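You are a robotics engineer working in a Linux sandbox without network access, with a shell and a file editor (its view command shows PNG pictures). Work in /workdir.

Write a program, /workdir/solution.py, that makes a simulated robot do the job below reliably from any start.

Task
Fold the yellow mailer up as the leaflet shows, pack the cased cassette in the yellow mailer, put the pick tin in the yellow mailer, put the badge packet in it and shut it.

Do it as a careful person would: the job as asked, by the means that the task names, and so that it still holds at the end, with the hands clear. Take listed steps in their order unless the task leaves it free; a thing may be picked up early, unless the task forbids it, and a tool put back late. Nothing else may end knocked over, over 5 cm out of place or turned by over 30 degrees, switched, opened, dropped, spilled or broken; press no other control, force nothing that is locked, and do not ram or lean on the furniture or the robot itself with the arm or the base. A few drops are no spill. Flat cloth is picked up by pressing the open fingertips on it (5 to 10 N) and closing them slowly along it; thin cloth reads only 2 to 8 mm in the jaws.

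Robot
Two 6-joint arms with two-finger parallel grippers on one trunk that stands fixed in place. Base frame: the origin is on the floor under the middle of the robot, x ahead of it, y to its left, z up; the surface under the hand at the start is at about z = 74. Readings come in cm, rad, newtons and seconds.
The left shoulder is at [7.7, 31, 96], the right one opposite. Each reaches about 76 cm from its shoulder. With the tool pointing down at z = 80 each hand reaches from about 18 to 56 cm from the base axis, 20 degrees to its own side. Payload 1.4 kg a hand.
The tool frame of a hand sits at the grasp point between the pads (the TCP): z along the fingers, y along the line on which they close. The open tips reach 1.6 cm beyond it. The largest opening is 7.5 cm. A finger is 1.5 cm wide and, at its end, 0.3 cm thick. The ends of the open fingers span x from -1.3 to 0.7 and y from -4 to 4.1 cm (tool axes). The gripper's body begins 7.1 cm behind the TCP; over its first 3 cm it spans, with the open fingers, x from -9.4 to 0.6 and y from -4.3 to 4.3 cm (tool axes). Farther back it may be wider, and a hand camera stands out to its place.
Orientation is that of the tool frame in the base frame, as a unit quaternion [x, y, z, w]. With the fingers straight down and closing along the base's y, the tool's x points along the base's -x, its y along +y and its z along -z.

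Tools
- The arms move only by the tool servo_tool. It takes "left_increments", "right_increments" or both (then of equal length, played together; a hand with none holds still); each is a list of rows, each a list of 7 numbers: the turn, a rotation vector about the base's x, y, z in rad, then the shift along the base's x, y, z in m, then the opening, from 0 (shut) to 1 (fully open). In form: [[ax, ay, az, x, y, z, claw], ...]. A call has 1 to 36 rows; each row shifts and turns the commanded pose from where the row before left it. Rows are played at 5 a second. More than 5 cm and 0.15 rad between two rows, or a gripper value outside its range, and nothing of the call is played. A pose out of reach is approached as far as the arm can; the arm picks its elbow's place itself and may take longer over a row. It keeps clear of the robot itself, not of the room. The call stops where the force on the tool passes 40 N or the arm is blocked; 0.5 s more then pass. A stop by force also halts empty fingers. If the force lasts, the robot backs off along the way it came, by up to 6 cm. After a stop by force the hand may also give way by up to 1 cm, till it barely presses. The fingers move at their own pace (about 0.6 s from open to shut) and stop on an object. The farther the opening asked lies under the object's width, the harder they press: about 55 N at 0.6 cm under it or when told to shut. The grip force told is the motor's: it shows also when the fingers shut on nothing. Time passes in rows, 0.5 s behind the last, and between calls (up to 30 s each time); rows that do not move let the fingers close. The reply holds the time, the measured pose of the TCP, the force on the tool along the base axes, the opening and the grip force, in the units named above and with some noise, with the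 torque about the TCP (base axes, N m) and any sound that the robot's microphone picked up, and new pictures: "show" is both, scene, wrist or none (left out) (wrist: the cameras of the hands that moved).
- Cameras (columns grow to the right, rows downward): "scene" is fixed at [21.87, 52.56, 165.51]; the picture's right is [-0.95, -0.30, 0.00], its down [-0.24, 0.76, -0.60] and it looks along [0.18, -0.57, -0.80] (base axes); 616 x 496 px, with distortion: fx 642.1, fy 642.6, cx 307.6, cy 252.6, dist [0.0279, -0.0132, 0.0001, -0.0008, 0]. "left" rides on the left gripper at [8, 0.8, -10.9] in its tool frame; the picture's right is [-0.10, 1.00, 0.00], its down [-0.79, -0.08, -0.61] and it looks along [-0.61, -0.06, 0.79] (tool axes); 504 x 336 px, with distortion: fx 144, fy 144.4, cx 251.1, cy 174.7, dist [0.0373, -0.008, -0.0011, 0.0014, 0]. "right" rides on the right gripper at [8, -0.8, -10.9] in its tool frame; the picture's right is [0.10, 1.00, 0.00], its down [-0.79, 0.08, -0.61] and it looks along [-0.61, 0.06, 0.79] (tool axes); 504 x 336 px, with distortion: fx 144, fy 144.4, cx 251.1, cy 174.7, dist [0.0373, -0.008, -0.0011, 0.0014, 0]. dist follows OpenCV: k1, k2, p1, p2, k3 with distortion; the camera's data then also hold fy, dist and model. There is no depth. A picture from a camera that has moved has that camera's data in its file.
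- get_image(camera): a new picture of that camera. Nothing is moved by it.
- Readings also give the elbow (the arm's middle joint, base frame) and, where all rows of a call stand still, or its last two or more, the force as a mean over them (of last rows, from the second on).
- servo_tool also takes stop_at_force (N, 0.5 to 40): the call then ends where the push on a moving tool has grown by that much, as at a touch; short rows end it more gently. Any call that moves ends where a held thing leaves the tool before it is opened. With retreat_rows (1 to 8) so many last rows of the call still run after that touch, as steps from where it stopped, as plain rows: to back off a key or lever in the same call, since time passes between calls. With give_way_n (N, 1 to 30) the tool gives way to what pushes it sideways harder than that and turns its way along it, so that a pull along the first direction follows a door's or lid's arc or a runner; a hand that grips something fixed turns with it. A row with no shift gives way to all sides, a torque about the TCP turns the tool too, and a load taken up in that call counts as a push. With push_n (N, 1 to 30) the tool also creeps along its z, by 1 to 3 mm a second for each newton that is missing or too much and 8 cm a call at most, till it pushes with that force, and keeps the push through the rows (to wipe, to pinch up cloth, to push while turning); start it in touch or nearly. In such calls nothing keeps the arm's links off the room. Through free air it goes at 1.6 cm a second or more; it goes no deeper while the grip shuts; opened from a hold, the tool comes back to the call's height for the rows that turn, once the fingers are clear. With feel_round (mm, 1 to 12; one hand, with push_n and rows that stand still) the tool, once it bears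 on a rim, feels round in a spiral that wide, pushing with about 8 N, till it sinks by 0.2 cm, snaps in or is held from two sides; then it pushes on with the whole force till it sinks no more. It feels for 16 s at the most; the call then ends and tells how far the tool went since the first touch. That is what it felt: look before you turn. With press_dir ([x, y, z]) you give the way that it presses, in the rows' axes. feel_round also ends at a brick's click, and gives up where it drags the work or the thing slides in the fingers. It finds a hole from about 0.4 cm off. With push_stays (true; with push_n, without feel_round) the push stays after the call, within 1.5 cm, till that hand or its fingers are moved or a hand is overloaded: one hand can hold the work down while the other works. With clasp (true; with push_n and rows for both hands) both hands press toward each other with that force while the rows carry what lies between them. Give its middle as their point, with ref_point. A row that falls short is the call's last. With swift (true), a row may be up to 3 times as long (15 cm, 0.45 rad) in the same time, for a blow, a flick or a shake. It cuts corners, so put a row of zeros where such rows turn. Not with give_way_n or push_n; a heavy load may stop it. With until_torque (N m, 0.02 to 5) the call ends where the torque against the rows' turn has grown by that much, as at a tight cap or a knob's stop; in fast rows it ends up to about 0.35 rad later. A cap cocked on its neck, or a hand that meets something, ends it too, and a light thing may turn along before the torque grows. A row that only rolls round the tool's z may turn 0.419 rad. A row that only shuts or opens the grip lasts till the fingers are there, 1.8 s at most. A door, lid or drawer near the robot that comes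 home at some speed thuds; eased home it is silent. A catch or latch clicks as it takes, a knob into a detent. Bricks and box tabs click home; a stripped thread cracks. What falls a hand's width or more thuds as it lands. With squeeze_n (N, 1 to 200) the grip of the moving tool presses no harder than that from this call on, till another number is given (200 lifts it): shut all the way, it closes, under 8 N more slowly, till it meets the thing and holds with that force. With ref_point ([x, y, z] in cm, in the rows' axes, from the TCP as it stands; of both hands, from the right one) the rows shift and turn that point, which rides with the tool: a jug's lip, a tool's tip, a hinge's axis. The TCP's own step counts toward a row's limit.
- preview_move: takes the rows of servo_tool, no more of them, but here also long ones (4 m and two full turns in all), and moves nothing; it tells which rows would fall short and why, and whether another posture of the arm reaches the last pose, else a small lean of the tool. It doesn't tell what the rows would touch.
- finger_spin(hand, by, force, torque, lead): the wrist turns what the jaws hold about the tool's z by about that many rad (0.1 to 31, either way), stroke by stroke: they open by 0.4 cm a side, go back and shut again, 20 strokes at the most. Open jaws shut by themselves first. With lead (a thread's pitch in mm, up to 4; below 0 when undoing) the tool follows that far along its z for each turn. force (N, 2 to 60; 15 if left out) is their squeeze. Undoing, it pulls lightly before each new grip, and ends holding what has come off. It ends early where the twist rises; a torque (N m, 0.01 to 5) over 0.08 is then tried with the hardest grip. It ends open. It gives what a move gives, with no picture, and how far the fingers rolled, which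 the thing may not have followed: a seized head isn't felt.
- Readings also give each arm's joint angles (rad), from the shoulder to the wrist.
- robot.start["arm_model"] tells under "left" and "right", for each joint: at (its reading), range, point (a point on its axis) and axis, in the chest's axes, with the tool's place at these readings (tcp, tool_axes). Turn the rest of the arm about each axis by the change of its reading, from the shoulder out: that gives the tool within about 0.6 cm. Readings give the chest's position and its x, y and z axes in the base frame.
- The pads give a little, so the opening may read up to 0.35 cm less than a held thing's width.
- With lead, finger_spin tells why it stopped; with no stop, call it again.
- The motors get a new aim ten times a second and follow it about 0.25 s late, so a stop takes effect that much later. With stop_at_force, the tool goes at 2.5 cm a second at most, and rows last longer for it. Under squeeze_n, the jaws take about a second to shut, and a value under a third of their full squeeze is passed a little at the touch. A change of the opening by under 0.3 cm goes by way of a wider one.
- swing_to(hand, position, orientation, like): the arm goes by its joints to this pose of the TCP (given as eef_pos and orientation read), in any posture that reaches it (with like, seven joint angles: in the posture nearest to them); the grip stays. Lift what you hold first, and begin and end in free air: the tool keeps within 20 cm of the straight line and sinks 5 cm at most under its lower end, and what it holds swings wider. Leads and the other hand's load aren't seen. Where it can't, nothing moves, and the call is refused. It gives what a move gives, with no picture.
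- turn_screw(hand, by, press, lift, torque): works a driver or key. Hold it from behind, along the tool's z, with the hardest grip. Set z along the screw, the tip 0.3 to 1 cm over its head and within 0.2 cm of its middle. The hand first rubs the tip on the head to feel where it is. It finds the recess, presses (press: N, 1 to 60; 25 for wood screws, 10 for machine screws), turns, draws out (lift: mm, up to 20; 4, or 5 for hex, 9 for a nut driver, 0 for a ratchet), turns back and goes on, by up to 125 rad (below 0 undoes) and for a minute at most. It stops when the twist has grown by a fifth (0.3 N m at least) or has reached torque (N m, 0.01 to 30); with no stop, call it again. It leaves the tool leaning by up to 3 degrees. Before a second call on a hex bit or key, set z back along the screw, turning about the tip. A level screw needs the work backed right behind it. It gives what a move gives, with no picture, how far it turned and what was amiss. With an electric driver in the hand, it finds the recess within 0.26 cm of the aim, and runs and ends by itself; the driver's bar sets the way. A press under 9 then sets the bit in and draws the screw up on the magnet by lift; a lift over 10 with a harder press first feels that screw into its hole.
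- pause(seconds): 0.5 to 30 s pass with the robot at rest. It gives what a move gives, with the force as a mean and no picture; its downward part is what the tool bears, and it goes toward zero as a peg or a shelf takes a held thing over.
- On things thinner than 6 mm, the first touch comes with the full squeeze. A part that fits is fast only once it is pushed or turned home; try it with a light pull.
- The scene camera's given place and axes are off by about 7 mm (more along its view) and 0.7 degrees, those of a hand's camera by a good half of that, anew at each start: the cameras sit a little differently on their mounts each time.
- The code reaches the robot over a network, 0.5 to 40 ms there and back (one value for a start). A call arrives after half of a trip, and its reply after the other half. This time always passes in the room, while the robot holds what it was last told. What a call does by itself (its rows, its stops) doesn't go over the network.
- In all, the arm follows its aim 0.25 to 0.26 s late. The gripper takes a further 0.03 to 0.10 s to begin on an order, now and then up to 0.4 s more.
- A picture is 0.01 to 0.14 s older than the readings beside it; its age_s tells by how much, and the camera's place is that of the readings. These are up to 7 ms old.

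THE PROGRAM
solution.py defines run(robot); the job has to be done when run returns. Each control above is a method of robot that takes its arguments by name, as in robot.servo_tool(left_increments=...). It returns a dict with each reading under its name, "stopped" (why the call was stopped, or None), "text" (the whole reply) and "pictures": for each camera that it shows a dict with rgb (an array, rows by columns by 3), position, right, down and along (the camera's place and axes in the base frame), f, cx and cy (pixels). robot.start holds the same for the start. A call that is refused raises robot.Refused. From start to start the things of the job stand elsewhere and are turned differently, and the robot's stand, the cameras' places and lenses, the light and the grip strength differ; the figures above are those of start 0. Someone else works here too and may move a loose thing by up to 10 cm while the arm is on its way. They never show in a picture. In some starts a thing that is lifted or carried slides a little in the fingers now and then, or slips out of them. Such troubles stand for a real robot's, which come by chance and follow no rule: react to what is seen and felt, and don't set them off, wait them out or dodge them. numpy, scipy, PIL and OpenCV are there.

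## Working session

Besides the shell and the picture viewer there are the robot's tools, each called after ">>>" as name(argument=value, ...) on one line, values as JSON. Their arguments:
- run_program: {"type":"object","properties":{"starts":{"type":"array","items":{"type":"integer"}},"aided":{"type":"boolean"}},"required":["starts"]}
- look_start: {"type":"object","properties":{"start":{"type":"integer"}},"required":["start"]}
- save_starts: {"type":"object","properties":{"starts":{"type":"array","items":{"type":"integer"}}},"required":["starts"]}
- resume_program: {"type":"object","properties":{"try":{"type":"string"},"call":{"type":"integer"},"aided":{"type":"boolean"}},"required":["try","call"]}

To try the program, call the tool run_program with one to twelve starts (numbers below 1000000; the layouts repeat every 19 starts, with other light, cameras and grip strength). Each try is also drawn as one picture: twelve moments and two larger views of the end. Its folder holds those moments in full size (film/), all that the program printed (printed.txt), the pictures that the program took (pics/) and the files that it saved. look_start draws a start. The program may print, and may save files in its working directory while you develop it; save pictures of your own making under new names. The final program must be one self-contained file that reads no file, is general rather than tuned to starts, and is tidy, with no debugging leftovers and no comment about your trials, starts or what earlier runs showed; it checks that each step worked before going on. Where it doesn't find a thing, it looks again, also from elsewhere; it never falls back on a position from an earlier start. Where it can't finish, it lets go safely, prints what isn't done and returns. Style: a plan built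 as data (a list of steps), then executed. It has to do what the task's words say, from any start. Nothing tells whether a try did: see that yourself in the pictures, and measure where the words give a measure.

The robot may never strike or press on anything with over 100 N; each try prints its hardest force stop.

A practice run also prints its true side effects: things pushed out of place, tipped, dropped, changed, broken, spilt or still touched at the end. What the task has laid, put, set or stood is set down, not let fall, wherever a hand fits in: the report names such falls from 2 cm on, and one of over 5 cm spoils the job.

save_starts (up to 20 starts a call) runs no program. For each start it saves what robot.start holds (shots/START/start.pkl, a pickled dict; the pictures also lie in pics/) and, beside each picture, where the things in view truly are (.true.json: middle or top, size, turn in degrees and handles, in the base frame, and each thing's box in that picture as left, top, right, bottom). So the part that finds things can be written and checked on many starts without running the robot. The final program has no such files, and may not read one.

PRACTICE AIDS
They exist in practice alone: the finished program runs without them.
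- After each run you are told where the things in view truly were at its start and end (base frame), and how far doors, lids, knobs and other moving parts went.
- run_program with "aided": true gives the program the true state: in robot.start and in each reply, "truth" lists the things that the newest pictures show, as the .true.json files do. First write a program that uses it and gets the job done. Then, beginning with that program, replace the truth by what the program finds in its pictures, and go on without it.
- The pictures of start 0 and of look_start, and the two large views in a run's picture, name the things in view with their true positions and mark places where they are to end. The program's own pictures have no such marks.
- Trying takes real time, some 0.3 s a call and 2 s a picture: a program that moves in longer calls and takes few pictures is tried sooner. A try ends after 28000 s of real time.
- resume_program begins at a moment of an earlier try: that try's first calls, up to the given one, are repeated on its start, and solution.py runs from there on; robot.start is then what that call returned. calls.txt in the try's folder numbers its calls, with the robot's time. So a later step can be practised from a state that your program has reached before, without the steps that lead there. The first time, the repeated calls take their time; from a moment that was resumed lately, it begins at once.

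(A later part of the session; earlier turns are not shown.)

```bash
cd /workdir; cat dev/b_move.py dev/f_job.py dev/i_plan.py
```

```text
# ---------------------------------------------------------------- moving

class Trouble(Exception):
    """A step did not work out."""


class Hands:
    """Both arms: their commanded poses, their readings, and moves given as true poses."""

    CORNERS = np.array([*product((-9.4, 0.6), (-4.3, 4.3), (-7.1, -10)), *product((6.7, 9.3), (-2, 2), (-9.6, -12.2)),
                        *product((-7.4, -1.4), (-3, 3), [-20])])

    def __init__(self, robot):
        self.robot = robot
        self.reading = robot.start
        chest = np.array(robot.start["chest position"])
        self.arm = {side: Kinematics(robot.start["arm_model"][side], chest) for side in SIDES}
        self.command = {side: self.read_pose(side) for side in SIDES}
        self.aim = dict(self.command)
        self.opening = {side: JAWS for side in SIDES}
        self.clicks = 0

    def listen(self, reply):
        """Counts the clicks that a reply tells of, and hands it on."""
        self.clicks += sum(line.count("click") for line in reply["text"].splitlines() if "heard" in line)
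        return reply

    def read_pose(self, side):
        rotation = Rotation.from_quat(self.reading[side + "_orientation"]).as_matrix()
        return frame(self.reading[side + "_eef_pos"], rotation)

    def pose(self, side):
        return self.arm[side].actual(self.read_pose(side))

    def force(self, side):
        return np.array(self.reading[side + "_force"])

    def width(self, side):
        return self.reading[side + "_gripper_width"]

    def reaches(self, side, *poses):
        """Whether the arm gets to all these poses with the hand clear of the table and of the robot's shelf."""
        for pose in poses:
            x, y, z = carry(pose, self.CORNERS).T
            if z.min() < TABLE + 0.8 or np.any((x < 17.5) & (abs(y) < 43) & (z < 88)):
                return False
            arm = self.arm[side]
            if arm.solve(pose)[1] < 0 or arm.solve(arm.command_for(pose))[1] < 0.05:
                return False
        return True

    @staticmethod
    def row(start, end, opening):
        step = gap(start, end)
        return [*map(float, np.r_[step[3:], step[:3] / 100, np.clip(opening / JAWS, 0, 1)])]

    def play(self, rows, **options):
        """Sends each hand's rows of (command pose, opening); returns why and in which row the arms stopped early."""
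        for first in range(0, len(next(iter(rows.values()))), 36):
            increments = {}
            for side in rows:
                increments[side + "_increments"] = []
                for pose, opening in rows[side][first:first + 36]:
                    increments[side + "_increments"].append(self.row(self.command[side], pose, opening))
                    self.command[side], self.opening[side] = pose, opening
            self.reading = self.listen(self.robot.servo_tool(**increments, **options))
            stopped = self.reading["stopped"]
            if stopped:
                number = re.search(r"row (\d+)", stopped)
                row = first + (int(number[1]) - 1 if number else 0)
                self.opening.update({side: path[min(row, len(path) - 1)][1] for side, path in rows.items()})
                self.take_up()
                return stopped, row
            for side in rows:
                miss = np.linalg.norm(gap(self.read_pose(side), self.command[side]) * (1, 1, 1, 12, 12, 12))
                if miss > 3 and f"{side} hand out of reach" in self.reading["text"]:
                    return f"fell short with the {side} hand", first
        return None, None

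    def gets_to(self, side, pose):
        """Whether the robot would take a hand to a true pose, with the other hand where it is."""
        row = self.row(self.command[side], self.arm[side].command_for(pose), self.opening[side])
        return "fall short" not in self.robot.preview_move(**{side + "_increments": [row]})["text"]

    def reset(self, side):
        """Makes the robot's commanded pose the one noted here, which a stop may have parted."""
        position, orientation = self.command[side][:3, 3], Rotation.from_matrix(self.command[side][:3, :3]).as_quat()
        with suppress(self.robot.Refused):
            self.reading = self.listen(self.robot.swing_to(
                hand=side, position=position.tolist(), orientation=orientation.tolist(),
                like=list(self.reading[side + "_joint angles"])))

    def take_up(self):
        """After a stop: commands both hands to stay where they are."""
        for side in SIDES:
            self.command[side] = self.read_pose(side)
            self.reset(side)

    def wait(self, seconds):
        """Lets time pass. A stop takes the pressure off both hands, so they then press again."""
        self.reading = self.listen(self.robot.pause(seconds=seconds))
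        if self.reading["stopped"]:
            self.take_up()
            self.move({side: [(self.aim[side], self.opening[side])] for side in SIDES}, step=0.7)

    def move(self, paths, step=4.0, rest=0, resumes=3, exact=True, **options):
        """Moves hands together along straight legs through their lists of (true pose, opening).
        A move that need not be exact may cut across what is out of reach."""
        rows, aims, legs = {side: [] for side in paths}, dict(self.aim), []
        for leg in range(max(len(path) for path in paths.values())):
            goals = {side: path[min(leg, len(path) - 1)] for side, path in paths.items()}
            starts = {side: rows[side][-1] if rows[side] else (self.command[side], self.opening[side]) for side in paths}
            ends = {side: self.arm[side].command_for(goals[side][0]) for side in paths}
            spans = [gap(starts[side][0], ends[side]) for side in paths]
            count = max(max(np.linalg.norm(s[:3]) / step, np.linalg.norm(s[3:]) / 0.13) for s in spans)
            count = max(1, int(np.ceil(count - 0.1)))
            legs += [leg] * count
            for side, (goal, opening) in goals.items():
                start, before = starts[side]
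                rows[side] += [(blend(start, ends[side], share), before + share * (opening - before))
                               for share in np.arange(1, count + 1) / count]
                aims[side] = goal
        for side in rows:
            for pose, _ in rows[side]:
                if exact and self.arm[side].solve(pose)[1] < -0.05:
                    raise Trouble(f"the {side} hand cannot reach {pose[:3, 3].round()}")
        self.aim = aims
        stopped, row = self.play({side: rows[side] + rows[side][-1:] * rest for side in rows}, **options)
        if stopped:
            # Card that snaps out from between open fingers ends a call, though nothing was meant to be held.
            snapped = "left the tool" in stopped and all(self.opening[side] for side in paths if f"{side} hand" in stopped)
            if not (snapped and resumes):
                raise Trouble(f"the arms {stopped}")
            leg = legs[min(row, len(legs) - 1)]
            left = {side: paths.get(side, [])[leg:] or [(aims[side], self.opening[side])] for side in SIDES}
            self.aim = {side: self.pose(side) for side in SIDES}
            self.move(left, step, rest, resumes - 1, exact, **options)


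# ---------------------------------------------------------------- the job at hand

WORLD = np.eye(4)

# Opposite corners of the folded tray, of its upright lid with the wings, and of the tuck flap.
OPEN_BOX = [((-9.6, -6.6, 0), (9.6, 6.8, 7.8)), ((-14.7, 6.3, 8), (14.7, 7.8, 18.6)), ((-8, 7, 18), (8, 8.8, 26))]


def put(point, rotation, aside=0.0, depth=1.6):
    """The pose of a tool so turned whose fingertip, this far aside of its middle, is at the point."""
    return frame(np.asarray(point) - rotation @ [0.05, aside, depth], rotation)


def leaning(x, y, z, lean=0):
    """In the mailer's frame: fingertips at a point, with the hand's back and its lean toward the lid."""
    return put((x, y, z), attitude(90, lean, 90))


def raised(pose, height):
    return frame((0, 0, height)) @ pose


def backed(pose, distance):
    return pose @ frame((0, 0, -distance))


def squared(x, y):
    """The mailer's pose at a place on the table, with its lid away from the robot."""
    return frame((x, y, TABLE), turn(Z, -90))


class Job:
    """The robot and what it knows. Paths are lists of (tool pose, opening), by default in the mailer's frame."""

    def __init__(self, robot):
        self.robot = robot
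        self.hands = Hands(robot)
        self.mailer = Mailer(self.hands)
        self.items = {item.name: item for item in things_to_pack()}
        self.room = None
        self.middle = -4.0
        self.packing = False
        self.unsure = {}

    @property
    def folds(self):
        return self.mailer.folds

    @property
    def box(self):
        """The pose of the box while it stands open to be packed."""
        return self.mailer.pose if self.packing else None

    def loose(self, but):
        """The items still on the table, but for one."""
        return [item for item in self.items.values() if item is not but and not item.packed]

    def views(self, *cameras):
        return [self.mailer.view(camera, self.robot.get_image(camera=camera)["pictures"][camera])
                for camera in cameras or ("scene", *SIDES)]

    def expect(self, name, angle, low, high):
        """Notes that a fold is about to change, so that the next look measures it."""
        self.folds[name], self.unsure[name] = angle, (low, high)

    def look(self, doubt=1.0):
        views = self.views()
        if not self.mailer.track(views, doubt, self.unsure):
            raise Trouble("the mailer does not look as expected")
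        self.unsure = {}
        return views

    def move(self, paths, base=None, **options):
        base = self.mailer.pose if base is None else base
        paths = {side: [(base @ pose, opening) for pose, opening in path] for side, path in paths.items()}
        self.hands.move(paths, **options)

    def go(self, side, *path, **options):
        self.move({side: path}, **options)

    def aim(self, side):
        return invert(self.mailer.pose) @ self.hands.aim[side]

    def grip(self, side, opening, **options):
        self.go(side, (self.aim(side), opening), **options)

    def rise(self, side, height=12):
        """Takes a hand straight up to at least this height over the table."""
        now = self.aim(side)
        if now[2, 3] < height - 1:
            self.go(side, (raised(now, height - now[2, 3]), self.hands.opening[side]))

    def pinch(self, side, low, high, **options):
        """Shuts the fingers and makes sure that they hold something of about this thickness."""
        self.grip(side, 0, rest=2, **options)
        self.check_hold(side, low, high)

    def check_hold(self, side, low, high):
        if not low < self.hands.width(side) < high:
            raise Trouble(f"the {side} fingers read {self.hands.width(side):.1f} cm")

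    def reaches(self, side, *poses):
        return self.hands.reaches(side, *[self.mailer.pose @ pose for pose in poses])

    def is_clear(self, side, poses, box, opening=JAWS):
        """Whether a hand, with a thing in it, gets to these poses in the world and keeps off the open box, if any."""
        def clearance(pose):
            balls = np.r_[arm_balls(self.hands.arm[side], pose, opening), [[*pose[:3, 3], min(4, opening)]]]
            points = carry(invert(box), balls[:, :3])
            return min((np.linalg.norm(points - np.clip(points, *corners), axis=1) - balls[:, 3]).min()
                       for corners in OPEN_BOX)

        return self.hands.reaches(side, *poses) and (box is None or all(clearance(pose) > 0.7 for pose in poses))

    def way_round(self, side, start, goal, box):
        """Poses in the world that lead to a goal, as far out from the box as they need to be; None if there are none."""
        if box is None:
            return [goal]
        outward = SIDES[side] * box[:3, 0]
        for distance in (-99, 23, 28, 33):
            way = [frame(outward * max(0, distance - outward @ (pose - box)[:3, 3])) @ pose for pose in (start, goal)]
            legs = [(a, b, np.linalg.norm(gap(a, b) * (1, 1, 1, 9, 9, 9))) for a, b in zip([start, *way], [*way, goal])]
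            poses = [blend(a, b, 1 - along / length) for a, b, length in legs for along in np.arange(0, length - 0.1, 4)]
            if self.is_clear(side, poses, box):
                return [*way, goal]
        return None

    def travel(self, side, goal, opening, **options):
        """Takes a hand to a pose in the world, round the box if that is in the way."""
        way = self.way_round(side, self.hands.aim[side], goal, self.box) or [goal]
        self.go(side, *[(pose, opening) for pose in way], base=WORLD, **options)

    def easiest(self, side, choices, poses_for):
        """The first choice whose poses are all in reach."""
        for choice in choices:
            if self.reaches(side, *poses_for(choice)):
                return choice
        raise Trouble(f"the work is out of the {side} hand's reach")

    def towards(self, place, share=1.0):
        """The motion, in the mailer's frame, that takes the mailer this share of the way to a place."""
        return invert(self.mailer.pose) @ blend(self.mailer.pose, place, share)

    def hold_down(self, side, x, y, lean, opening, depth):
        """Presses the fingertips on card that lies on the table, leaning the hand as far as its reach needs."""
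        def hand(z, lean, aside):
            return put((x, y, z), attitude(90, lean, 90 + SIDES[side] * aside))

        choices = product([*range(lean, 50, 5), *range(lean - 5, -1, -5)], (0, 35))
        choice = self.easiest(side, choices, lambda choice: [hand(z, *choice) for z in (12, -depth)])
        self.go(side, (hand(12, *choice), opening), (hand(1.5, *choice), opening))
        self.go(side, (hand(CARD - depth, *choice), opening), step=0.7)

    def miss(self, side, pose):
        """The shift, in the mailer's frame, from where the tool is to a pose."""
        return pose[:3, 3] - carry(invert(self.mailer.pose), self.hands.pose(side)[:3, 3])

    def drag(self, paths, extra=6, limit=7.0):
        """Slides pressed fingertips along paths, leading each hand by as much as friction holds it back."""
        leads = dict.fromkeys(paths, np.zeros(3))
        last = len(next(iter(paths.values()))) - 1
        for index in [*range(last), *[last] * extra]:
            self.move({side: [(frame(leads[side]) @ path[index], self.hands.opening[side])] for side, path in paths.items()},
                      step=1.0)
            misses = {side: self.miss(side, path[index]) * (1, 1, 0) for side, path in paths.items()}
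            for side, path in paths.items():
                lead = np.clip(leads[side] + 0.7 * misses[side], -limit, limit)
                ahead = raised(path[min(index + 1, last)], 1)
                leads[side] = next((lead * share for share in (1, 0.75, 0.5) if self.reaches(side, frame(lead * share) @ ahead)), 0 * lead)
            if index == last and np.abs(list(misses.values())).max() < 0.5:
                break
        self.move({side: [(path[-1], self.hands.opening[side])] for side, path in paths.items()})

    def stand_by(self, *sides):
        """Takes hands up and out to the sides, from where their cameras see the work."""
        paths = {}
        for side in sides or SIDES:
            now, opening = self.hands.aim[side], self.hands.opening[side]
            home = put((34, self.middle - SIDES[side] * 21, TABLE + 17), attitude(0, 20, 0))
            rise = max(0, TABLE + 13 - now[2, 3])
            ways = [frame(now[:3, 3] + rise * Z, blend(now, home, share)[:3, :3]) for share in (0, 0.25, 0.5, 1)]
            up = next((way for way in ways if self.hands.reaches(side, way)), home)
            way = self.way_round(side, up, home, self.box) or [home]
            paths[side] = [(up, opening), *[(pose, 4) for pose in way]]
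        self.move(paths, WORLD, exact=False, squeeze_n=200)


# ---------------------------------------------------------------- the plan

# A step's "springs" name the folds that move if it has to let go midway: likely angle, least and most.
# A "whole" step counts only when it has run to its end.
Step = namedtuple("Step", "title act check arguments springs tries whole", defaults=(None, (), {}, 5, False))

BACK = {"back wall": (25, 0, 70)}
LID = {"lid": (15, -10, 100), "tuck": (45, 20, 100), "left lid wing": (55, -5, 95), "right lid wing": (55, -5, 95)}


def sprung_wall(side):
    return {f"{side} outer wall": (48, 0, 92), f"{side} wall top": (45, 0, 92), f"{side} inner wall": (35, 0, 100)}


PLAN = [
    Step("find the mailer and the things to pack", survey, whole=True),
    Step("bring far things within reach", gather, all_in_reach, tries=6),
    Step("choose where to fold", choose_middle, whole=True),
    Step("make room for folding", make_room, has_room, ("ears",), tries=6),
    Step("square the blank up", square_up, is_square, tries=6),
    Step("fold the left back ear", fold_back_ear, back_ear_stands, ("left",), {"left back ear": (45, 0, 120)}),
    Step("fold the right back ear", fold_back_ear, back_ear_stands, ("right",), {"right back ear": (45, 0, 120)}),
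    Step("make room for rolling the walls", make_room, has_room, ("walls",)),
    Step("crease the back wall", crease_back_wall, back_wall_stays, (18, 38.5), BACK),
    Step("crease the front wall", crease_front_wall, front_wall_is_creased, (), {"front wall": (15, 0, 50)}),
    Step("bend the back wall further", crease_back_wall, back_wall_stays, (33, None), BACK),
    Step("raise the back wall halfway", crease_back_wall, back_wall_stays, (42, 41), BACK),
    Step("stand the front wall up", stand_front_wall, front_wall_stands, (), {"front wall": (60, 0, 120)}, 6, True),
    Step("fold the right front ear in", fold_front_ear, front_ear_stands, ("right",), {"right front ear": (45, -20, 130)}),
    Step("fold the left front ear in", fold_front_ear, front_ear_stands, ("left",), {"left front ear": (45, -20, 130)}),
    Step("roll the left wall in", roll_wall, wall_is_rolled, ("left",), {"back wall": (45, 20, 95), **sprung_wall("left")}),
    Step("roll the right wall in", roll_wall, wall_is_rolled, ("right",), sprung_wall("right")),
    Step("set the box in the middle", place_box, box_is_placed),
    Step("pack the cased cassette", pack, is_packed, ("cased cassette",), tries=6),
    Step("pack the pick tin", pack, is_packed, ("pick tin",), tries=6),
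    Step("pack the badge packet", pack, is_packed, ("badge packet",), tries=6),
    Step("crease the tuck flap", crease_tuck, tuck_is_creased, (), {"lid": (0, -10, 20), "tuck": (25, 0, 70)}),
    Step("fold the lid's wings in", enter_wings, wings_are_in, (), LID),
    Step("shut the lid", shut_lid, lid_is_shut, (), {"lid": (45, 10, 100), "tuck": (50, 20, 100)}),
]


def let_go(job):
    """Opens both hands a little, backs them off the work and takes them up."""
    hands = job.hands
    for side in SIDES:
        opening = min(JAWS, max(3, hands.width(side) + 1))
        now = hands.aim[side] = hands.pose(side)
        job.go(side, (now, opening), base=WORLD, rest=2, exact=False)
        if now[2, 3] < TABLE + 12 and hands.reaches(side, backed(now, 4)):
            with suppress(Trouble):
                job.go(side, (backed(now, 4), opening), base=WORLD, step=1.5)
    job.stand_by()
    for side in SIDES:
        hands.reset(side)


def recover(job, step):
    """After trouble: lets go and sees how things now stand; tells whether that worked."""
    try:
        let_go(job)
        if job.room:
            for name, limits in step.springs.items():
                if name not in job.mailer.locked:
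                    job.expect(name, *limits)
            job.look(3)
        return True
    except (Trouble, job.robot.Refused) as trouble:
        print(f"Trouble while letting go: {trouble}.")
        return False


def carry_out(job, step):
    """Tries a step till its check passes; tells whether it did."""
    for _ in range(step.tries):
        try:
            step.act(job, *step.arguments)
            seen = True
        except (Trouble, job.robot.Refused) as trouble:
            print(f"Trouble ({step.title}): {trouble}.")
            seen = recover(job, step) and not step.whole
        if seen and (step.check is None or step.check(job, *step.arguments)):
            return True
        print(f"Not yet done: {step.title}.")
    return False


def run(robot):
    job = Job(robot)
    for index, step in enumerate(PLAN):
        if not carry_out(job, step):
            print("Not done: " + "; ".join(rest.title for rest in PLAN[index:]) + ".")
            return
    print("The mailer is folded, packed and shut.")
```

```bash
cd /workdir; cat dev/g_items.py
```

```text
# ---------------------------------------------------------------- steps: looking round and making room

def survey(job):
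    """Looks at the blank from several sides, which also calibrates the arms, then finds the rest."""
    mailer = job.mailer
    views = job.views()
    mailer.search(views, 25, 180)
    middle = np.clip(mailer.pose[1, 3], -12, 2)
    for x, aside, height, yaw, lean, toward in [(38, 12, 15, 0, 10, 0), (42, 17, 14, 0, 55, 90), (32, 15, 15, 70, 10, 0),
                                                (45, 12, 16, 0, 50, 0), (38, 29, 22, 0, 20, 0)]:
        job.move({side: [(put((x, middle - sign * aside, TABLE + height), attitude(sign * yaw, lean, sign * toward)), JAWS)]
                  for side, sign in SIDES.items()}, WORLD, rest=2)
        views += job.views()
    mailer.search(views[::2], 12, 40)
    mailer.errors = mailer.fit(views, np.geomspace(6, 0.5, 14), (3, 3, 0.1, 1, 1, 10))[0]
    if not mailer.track(views, 1, {}) or min(np.divide(*mailer.support(views[camera::3])) for camera in range(3)) < 0.6:
        raise Trouble("the cameras do not agree on the flat mailer")
    for item in job.items.values():
        if item.search(views[:3] + views[-6:]) < 0.62:
            find(job, item)
    job.room = Room(views, mailer, job.items.values())


def find(job, item):
    """Looks for an item from more and more places."""
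    sign = SIDES[item.side]
    for x, aside in [(None, None), (36, 26), (46, 19), (30, 14), (44, 34), (30, 34)]:
        if x:
            job.travel(item.side, put((x, job.middle - sign * aside, TABLE + 22), attitude(0, 25, 0)), JAWS, rest=2)
        if item.search(job.views("scene", item.side)) > 0.62:
            return
    raise Trouble(f"the {item.name} is not to be seen")


def is_too_far(job, item):
    """Whether a flat item lies beyond all grasps that are steep enough to be sure."""
    grasps = [grasp for grasp in all_grasps() if not grasp.short and grasp.lean <= 30]
    return item.size[2] < 3 and not any(job.hands.reaches(item.side, item.pose @ holding(item, grasp, True))
                                        for grasp in grasps)


def draw_near(job, item):
    """Hooks the shut fingers behind a flat item and slides it toward the arm. Rolled on its side, the hand reaches farthest."""
    def hand(ahead, z, lean, roll=90):
        x, y, _ = item.pose[:3, 3] - job.hands.arm[side].points[0]
        azimuth = np.degrees(np.arctan2(y, x))
        point = level(item.pose)[:3, 3] + ahead * heading(azimuth) + z * Z
        return put(point, attitude(azimuth + roll, lean, azimuth))

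    side = item.side
    job.travel(side, hand(-10, 15, 35, 0), 0, rest=2)
    find(job, item)
    ways = ([hand(ahead, 6, lean), hand(ahead, 0.5, lean), hand(-2, 0.4, 42), hand(-1, 7, 42)]
            for ahead in np.arange(6.5, 0, -0.5) for lean in (45, 52, 58))
    above, *rest = next((way for way in ways if job.hands.reaches(side, *way)), [None])
    if above is None:
        raise Trouble(f"the {item.name} is out of reach")
    job.go(side, (above, 0), base=WORLD)
    job.go(side, *[(pose, 0) for pose in rest], base=WORLD, step=1)
    job.go(side, (hand(-16, 15, 25, 0), 4), base=WORLD, rest=2)
    find(job, item)


def is_hemmed_in(job, item):
    """Whether the fingers cannot get down round a flat item."""
    return item.size[2] < 3 and (item.stuck or not any(can_take(job, item, item.pose, grasp, job.box)
                                                       for grasp in all_grasps()))


def draw_clear(job, item):
    """Presses the shut fingers on a flat item and slides it to the nearest open place."""
    def hand(pose, z, lean):
        x, y, _ = item.pose[:3, 3] - job.hands.arm[side].points[0]
        azimuth = np.degrees(np.arctan2(y, x))
        return put(pose[:3, 3] + (item.size[2] / 2 + z) * Z, attitude(azimuth, lean, azimuth))

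    def way_to(shift, lean):
        beyond = frame(1.2 * shift) @ item.pose
        return [hand(item.pose, 7, lean), hand(item.pose, -1.2, lean), hand(beyond, -1.2, lean), hand(beyond, 7, lean)]

    def is_open(place):
        around = item.footprint(place, 1, 3)
        return (job.room.is_free(around).all() and not any(other.covers(around, 0).any() for other in job.loose(item))
                and (job.packing or not job.mailer.covers(carry(invert(job.mailer.pose), item.footprint(place, 0, 0))).any())
                and any(can_take(job, item, place, grasp, job.box) for grasp in all_grasps()[:6]))

    side = item.side
    shifts = [distance * heading(angle) for distance in range(3, 14, 2) for angle in range(0, 360, 30)]
    ways = (way_to(shift, lean) for shift in shifts if is_open(frame(shift) @ item.pose) for lean in (25, 40, 0))
    way = next((way for way in ways if job.is_clear(side, way, job.box, 0)), None)
    if way is None:
        raise Trouble(f"there is no room round the {item.name}")
    above, pressed, *rest = way
    job.travel(side, above, 0, rest=1)
    if descend(job, side, [raised(pressed, 4.5), raised(pressed, 2.2), pressed], 0) < 2.2:
        job.go(side, *[(pose, 0) for pose in rest], base=WORLD, step=1)
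    item.stuck = False
    job.stand_by(side)
    find(job, item)


def free_up(job, item):
    """Slides a flat item to where it can be picked up, if it cannot be where it lies."""
    if is_too_far(job, item):
        draw_near(job, item)
        job.stand_by(item.side)
    elif is_hemmed_in(job, item):
        draw_clear(job, item)


def gather(job):
    for item in job.items.values():
        free_up(job, item)


def all_in_reach(job):
    return not any(is_too_far(job, item) or is_hemmed_in(job, item) for item in job.items.values())


def flat_place(job, y):
    """Where the blank is to lie for folding: on the table's edge at most, and short of what stands behind."""
    return squared(min(max(35, job.room.near + 6), job.room.far(y) - 32), y)


# Where the leaning hands pass low over the table, as (half width, from y, to y) in the blank's frame.
SWEPT_LOW = [(27, -3, 19)]
SWEPT_TALL = {"ears": [(35.5, 8.5, 29), (29.5, -1.5, 9), (26.5, -16, 0)], "walls": [(36.5, -16, 9), (22, 0, 33)]}


def barred(job, item, middle, stages):
    """A test for the points that the blank or a hand will sweep over in these stages of the work at this y."""
    flat = flat_place(job, middle)
    places = [blend(job.mailer.pose, flat, share) for share in np.linspace(0, 1, 6)] + [squared(41, middle)]
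    places = [invert(place) for place in places]
    swept = [area for stage in stages for area in SWEPT_TALL[stage]] if item.size[2] > 3 else SWEPT_LOW

    def test(points):
        x, y, _ = carry(invert(flat), points).T
        return (any(np.any((abs(x) < half) & (low < y) & (y < high)) for half, low, high in swept)
                or any(job.mailer.covers(carry(place, points)).any() for place in places))
    return test


def in_the_way(job, middle, stage, margin):
    """The items that have to be moved before a stage, the outermost first."""
    items = [item for item in job.items.values() if (stage == "ears" or item.size[2] > 3)
             and (barred(job, item, middle, [stage])(item.footprint(item.pose, margin, margin))
                  or item.size[2] < 3 and not can_pack(job, item, item.pose, margin))]
    return sorted(items, key=lambda item: -abs(item.pose[1, 3] - middle))


def way_out(job, item, middle, stage):
    """A way to take an item to where it can stay for the rest of the folding, or at least for this stage."""
    lasting = stage == "ears" and item.size[2] > 3 and way_aside(job, item, barred(job, item, middle, SWEPT_TALL))
    return lasting or way_aside(job, item, barred(job, item, middle, [stage]))


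def choose_middle(job):
    """Picks the y for the folding that needs few things moved, with a place for each of them."""
    def trouble(middle):
        moves = len(in_the_way(job, middle, "ears", 1) + in_the_way(job, middle, "walls", 1))
        return 10 * moves + abs(middle - job.mailer.pose[1, 3]) / 2 + (middle + 4) ** 2 / 4

    def homeless(middle):
        poses, count = {item: item.pose for item in job.items.values()}, 0
        for item in in_the_way(job, middle, "ears", 0.5):
            way = way_out(job, item, middle, "ears")
            count += way is None
            item.pose = way[1] if way else item.pose
        for item, pose in poses.items():
            item.pose = pose
        return count

    counts = {}
    for middle in sorted(range(-12, 5, 2), key=trouble):
        counts[middle] = homeless(middle)
        if not counts[middle]:
            break
    job.middle = min(counts, key=counts.get)


def make_room(job, stage):
    for item in in_the_way(job, job.middle, stage, 0.5):
        free_up(job, item)
        if way_out(job, item, job.middle, stage):
            move_aside(job, item, lambda: way_out(job, item, job.middle, stage))


def has_room(job, stage):
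    return not any(is_hemmed_in(job, item) or way_out(job, item, job.middle, stage)
                   for item in in_the_way(job, job.middle, stage, -0.5))


def square_up(job):
    """Slides the blank to its place under the fingertips of both hands. It slips, so they go farther than it has to."""
    job.look(2)
    if is_square(job):
        return
    place = flat_place(job, job.middle)
    ends = np.array([[-12, 0, 0], [12, 0, 0]])
    shares = np.linspace(0, min(1.6, 12 / abs(carry(job.towards(place), ends) - ends).max()), 8)

    def path_for(x, y, lean):
        rotation = job.towards(place)[:3, :3] @ attitude(90, lean, 90 + np.sign(x) * 30)
        return [put(carry(job.towards(place, share), (x, y, 0)), rotation) for share in shares]

    spots = {}
    for side, sign in SIDES.items():
        choices = [(sign * x, y, lean) for lean in (0, 15, 30) for x, y in ((12, 0), (10, 6), (16, 0), (10, -5), (9, 12))]
        spots[side] = job.easiest(side, choices, lambda spot: [raised(pose, z) for pose in path_for(*spot) for z in (0, 12)])
    job.move({side: [(raised(path_for(*spots[side])[0], 12), 0)] for side in SIDES})
    job.look(2)
    job.move({side: [(raised(path_for(*spots[side])[0], 2), 0)] for side in SIDES})
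    job.move({side: [(raised(path_for(*spots[side])[0], -1.2), 0)] for side in SIDES}, step=1.0)
    job.drag({side: [raised(pose, -1.2) for pose in path_for(*spots[side])[1:]] for side in SIDES})
    job.mailer.pose = job.mailer.pose @ job.towards(place, shares[-1] / 1.6)
    job.stand_by()
    job.look(3)


def is_square(job):
    offset = gap(job.mailer.pose, flat_place(job, job.middle))
    return np.hypot(*offset[:2]) < 2.5 and abs(np.degrees(offset[5])) < 6


# ---------------------------------------------------------------- steps: picking and packing

Grasp = namedtuple("Grasp", "skew short lean flip")

PACKING_PLACE = squared(40, -3)


def packing_grasps(item, skews=(0, 12, -12)):
    """The grasps with which the wrist passes the upright lid."""
    leans = (20, 26) if item.size[0] < 8 else (0, 10) if item.size[2] > 3 else [0]
    return [Grasp(*values) for values in product(skews, [0], leans, (0, 180))]


def all_grasps():
    return [Grasp(*values) for values in product((0, 12, -12, 24, -24), (0, 1.5), (0, 15, 30, -20, -30, 40), (0, 180))]


def holding(item, grasp, skewed=False):
    """The tool's pose in an item's frame. A skewed grasp turns the item square as the fingers shut."""
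    height = max(item.size[2] - 2.5, 0.3 + 0.65 * np.sin(np.radians(abs(grasp.lean))))
    tool = put((-grasp.short, 0, height - item.size[2] / 2), attitude(*np.array([grasp.skew * skewed, grasp.lean, grasp.skew * skewed])))
    return frame(rotation=turn(Z, grasp.flip)) @ tool


def hovering(job, item, tool, box):
    """Where the hand can take its last look, or None; a standing item shows its colour only from the side."""
    aside = tool[:3, 1] * np.sign(tool[1, 1])
    poses = [frame(7 * Z + distance * aside) @ tool for distance in ((12, -12, 8) if item.size[2] > 3 else [0])]
    return next((pose for pose in poses if pose[1, 3] > -50 and job.is_clear(item.side, [pose], box)), None)


def can_take(job, item, pose, grasp, box):
    tool = pose @ holding(item, grasp, True)
    tips = carry(tool, list(product((-2, 0.7), (-4.3, 4.3), [1])))
    return ((item.size[2] > 3 or job.room.is_free(item.footprint(pose, -2, 1.3)).all())
            and not any(other.covers(tips, 0).any() for other in job.loose(item))
            and job.is_clear(item.side, [tool, raised(tool, 9)], box) and hovering(job, item, tool, box) is not None)


def packing_poses(job, item, grasp):
    """In the mailer's frame: the tool beside the box, over it and down in it.
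    A standing cassette goes along the back wall; the lying things go on the floor, or on a lying cassette."""
    cassette, height = job.items["cased cassette"], CARD + item.size[2] / 2
    if item.size[2] > 3:
        place = frame((item.slot, 3.4, height), turn(X, 6) @ turn(Z, 180))
    elif item is cassette:
        place = frame((item.slot, 0, height), turn(Z, 180))
    else:
        place = frame((item.slot, -1.7, height + cassette.size[2] * (cassette.size[2] < 3)), turn(Z, 90))
    tool = place @ holding(item, grasp._replace(flip=0))
    above = frame((0, -2.4 if item.size[2] > 3 else -0.5, 10)) @ tool
    return frame((SIDES[item.side] * 19 - item.slot, -2, 1)) @ above, above, tool


def way_in(job, item, pose, box, **limits):
    """A grasp for packing an item that lies at this pose, and the way from there to the box; None if there is none."""
    for grasp in packing_grasps(item, **limits):
        if can_take(job, item, pose, grasp, box):
            start = raised(pose @ holding(item, grasp, True), 5)
            way = job.way_round(item.side, start, box @ packing_poses(job, item, grasp)[0], box)
            if way:
                return grasp, [start, *way]
    return None


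def can_pack(job, item, pose, margin, **limits):
    """Whether an item could be packed from a pose, even if the box came to stand a little nearer to it than planned."""
    box = frame(unit((pose - PACKING_PLACE)[:3, 3] * (1, 1, 0)) * (1.5 + margin)) @ PACKING_PLACE
    return way_in(job, item, pose, box if job.box is None else job.box, **limits) is not None


def sidle_up(item, tool):
    """A way round an item that barely fits the jaws: one finger comes down beside it and pushes, the other follows."""
    def tipped(angle, push):
        aside = JAWS / 2 - item.size[1] / 2 + push
        return about(carry(tool, (0, JAWS / 2 - aside, 1.6)), along, angle) @ tool @ frame((0, -aside, 0))

    along = unit(np.cross(Z, tool[:3, 1]))
    return [raised(tipped(17, -1.4), 3), tipped(17, -1.4), tipped(17, 0.8), tipped(0, 1.3)]


def pick_up(job, item, plan):
    """Lifts an item, looking again just before. The plan gives a grasp and a place for it, which are returned."""
    side, opening = item.side, min(JAWS, item.size[1] + 3.3)
    for _ in range(4):
        way = plan()
        if way is None:
            raise Trouble(f"there is no way to move the {item.name}")
        before, grasp = item.pose, way[0]
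        tool = before @ holding(item, grasp, True)
        job.travel(side, hovering(job, item, tool, job.box), opening, rest=2)
        match, item.pose = item.fit(job.views(side), before)
        change = gap(before, item.pose)
        if match < 0.5:
            find(job, item)
        elif np.linalg.norm(change[:3]) < 2 and abs(change[5]) < 0.2:
            tool = item.pose @ holding(item, grasp, True)
            tight = opening - item.size[1] < 1.5
            poses = sidle_up(item, tool) if tight else [raised(tool, 4), raised(tool, 2), tool]
            job.go(side, (raised(tool, 6), opening), base=WORLD)
            if descend(job, side, poses, opening, 0.8 if tight else 1.5) > 1.4:
                item.stuck = True
                raise Trouble(f"the fingers do not get down beside the {item.name}")
            job.pinch(side, item.size[1] - 0.5, item.size[1] + 0.4, squeeze_n=25)
            job.go(side, (raised(poses[-1], 4), 0), base=WORLD, step=1.5)
            return way
    raise Trouble(f"the {item.name} keeps moving")


def descend(job, side, poses, opening, step=1.5):
    """Takes a hand down through poses as long as nothing holds it up; returns how far it stays above the last."""
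    for pose in poses:
        job.go(side, (pose, opening), base=WORLD, step=step, rest=1)
        height = job.hands.pose(side)[2, 3]
        if height > pose[2, 3] + 1.6:
            break
    return height - poses[-1][2, 3]


def lower(job, item, tool, above):
    """Takes the held item down till the tool is at this pose; returns how far it stays above that."""
    job.go(item.side, (above, 0), base=WORLD, step=3)
    job.check_hold(item.side, item.size[1] - 0.5, item.size[1] + 0.4)
    return descend(job, item.side, [raised(tool, 4), raised(tool, 2), tool], 0)


def release(job, item, above):
    opening = min(JAWS, job.hands.width(item.side) + 1.0)
    job.grip(item.side, opening, rest=2)
    job.go(item.side, (above, opening), base=WORLD, step=1.5, squeeze_n=200)


def set_down(job, item, tool):
    lower(job, item, tool, raised(tool, 4))
    release(job, item, raised(tool, 4))


def free_places(job, item, is_barred):
    """Places on the item's side of the table from which it can be packed, the nearest first."""
    spots = product(np.arange(22, 62, 1.5), np.arange(6, 54, 1.5) * -SIDES[item.side])
    for x, y in sorted(spots, key=lambda xy: np.linalg.norm(xy - item.pose[:2, 3])):
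        centre = np.array([[x, y, TABLE]])
        if not job.room.is_free(centre).all() or is_barred(centre):
            continue
        for yaw in range(-80, 100, 20):
            place = frame((x, y, item.pose[2, 3]), turn(Z, yaw))
            fingers = item.footprint(place, 0.5, 2)
            if (job.room.is_free(fingers).all() and item.footprint(place, 0, 0)[:, 1].min() > job.room.right
                    and not any(other.covers(fingers, 0.5).any() for other in job.loose(item))
                    and not is_barred(item.footprint(place, 1.2, 1.2)) and can_pack(job, item, place, 1.2, skews=[0])):
                yield place
                yield place @ frame(rotation=turn(Z, 180))


def way_aside(job, item, is_barred):
    """A grasp, and a free place not barred to which it can take the item; None if there is none."""
    places = list(islice(free_places(job, item, is_barred), 100))
    for grasp in all_grasps():
        if places and can_take(job, item, item.pose, grasp, job.box):
            start = raised(item.pose @ holding(item, grasp, True), 4)
            for place in places:
                tool = place @ holding(item, grasp)
                between = [blend(start, raised(tool, 4), share) for share in (1, 0.75, 0.5, 0.25)]
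                if job.is_clear(item.side, [tool, *between], job.box):
                    return grasp, place
    return None


def move_aside(job, item, plan):
    grasp, item.pose = pick_up(job, item, plan)
    set_down(job, item, item.pose @ holding(item, grasp))
    job.stand_by(item.side)
    find(job, item)


def peek(job, item):
    """Looks into the box from above and notes whether the item is there."""
    job.go(item.side, (leaning(0, -2, 12, 15), 4), rest=2)
    views = job.look(1.5)
    reach = 2.2 if item.size[2] < 3 else 20
    item.packed = max(item.area_in_box(view, job.mailer.pose, reach) for view in views) > 4
    job.go(item.side, (leaning(SIDES[item.side] * 16, -4, 14, 20), 4))
    job.stand_by(item.side)


def pack(job, name):
    """Puts an item in the box. If it does not go down there, it is taken back to where it lay."""
    def near_box(points):
        return (abs(carry(invert(job.box), points)[:, 0]) < 19).any()

    item = job.items[name]
    if item.lifted:
        peek(job, item)
        if item.packed:
            return
    find(job, item)
    free_up(job, item)
    if way_in(job, item, item.pose, job.box) is None:
        move_aside(job, item, lambda: way_aside(job, item, near_box))
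    grasp, way = pick_up(job, item, lambda: way_in(job, item, item.pose, job.box))
    item.lifted = True
    job.go(item.side, *[(pose, 0) for pose in way], base=WORLD, step=3)
    job.check_hold(item.side, item.size[1] - 0.5, item.size[1] + 0.4)
    job.look(1.5)
    _, above, tool = (job.box @ pose for pose in packing_poses(job, item, grasp))
    if lower(job, item, tool, above) > 2.5:
        job.go(item.side, *[(pose, 0) for pose in [above, *way[::-1]]], base=WORLD, step=3)
        set_down(job, item, raised(way[0], -5))
        raise Trouble(f"the {name} does not go down into the box")
    if item.size[2] < 3:        # the tuck flap needs a gap behind the front wall
        job.go(item.side, (frame((0, 1.3, 0)) @ job.aim(item.side), 0), step=0.5)
    release(job, item, above)
    peek(job, item)


def is_packed(job, name):
    return job.items[name].packed
```

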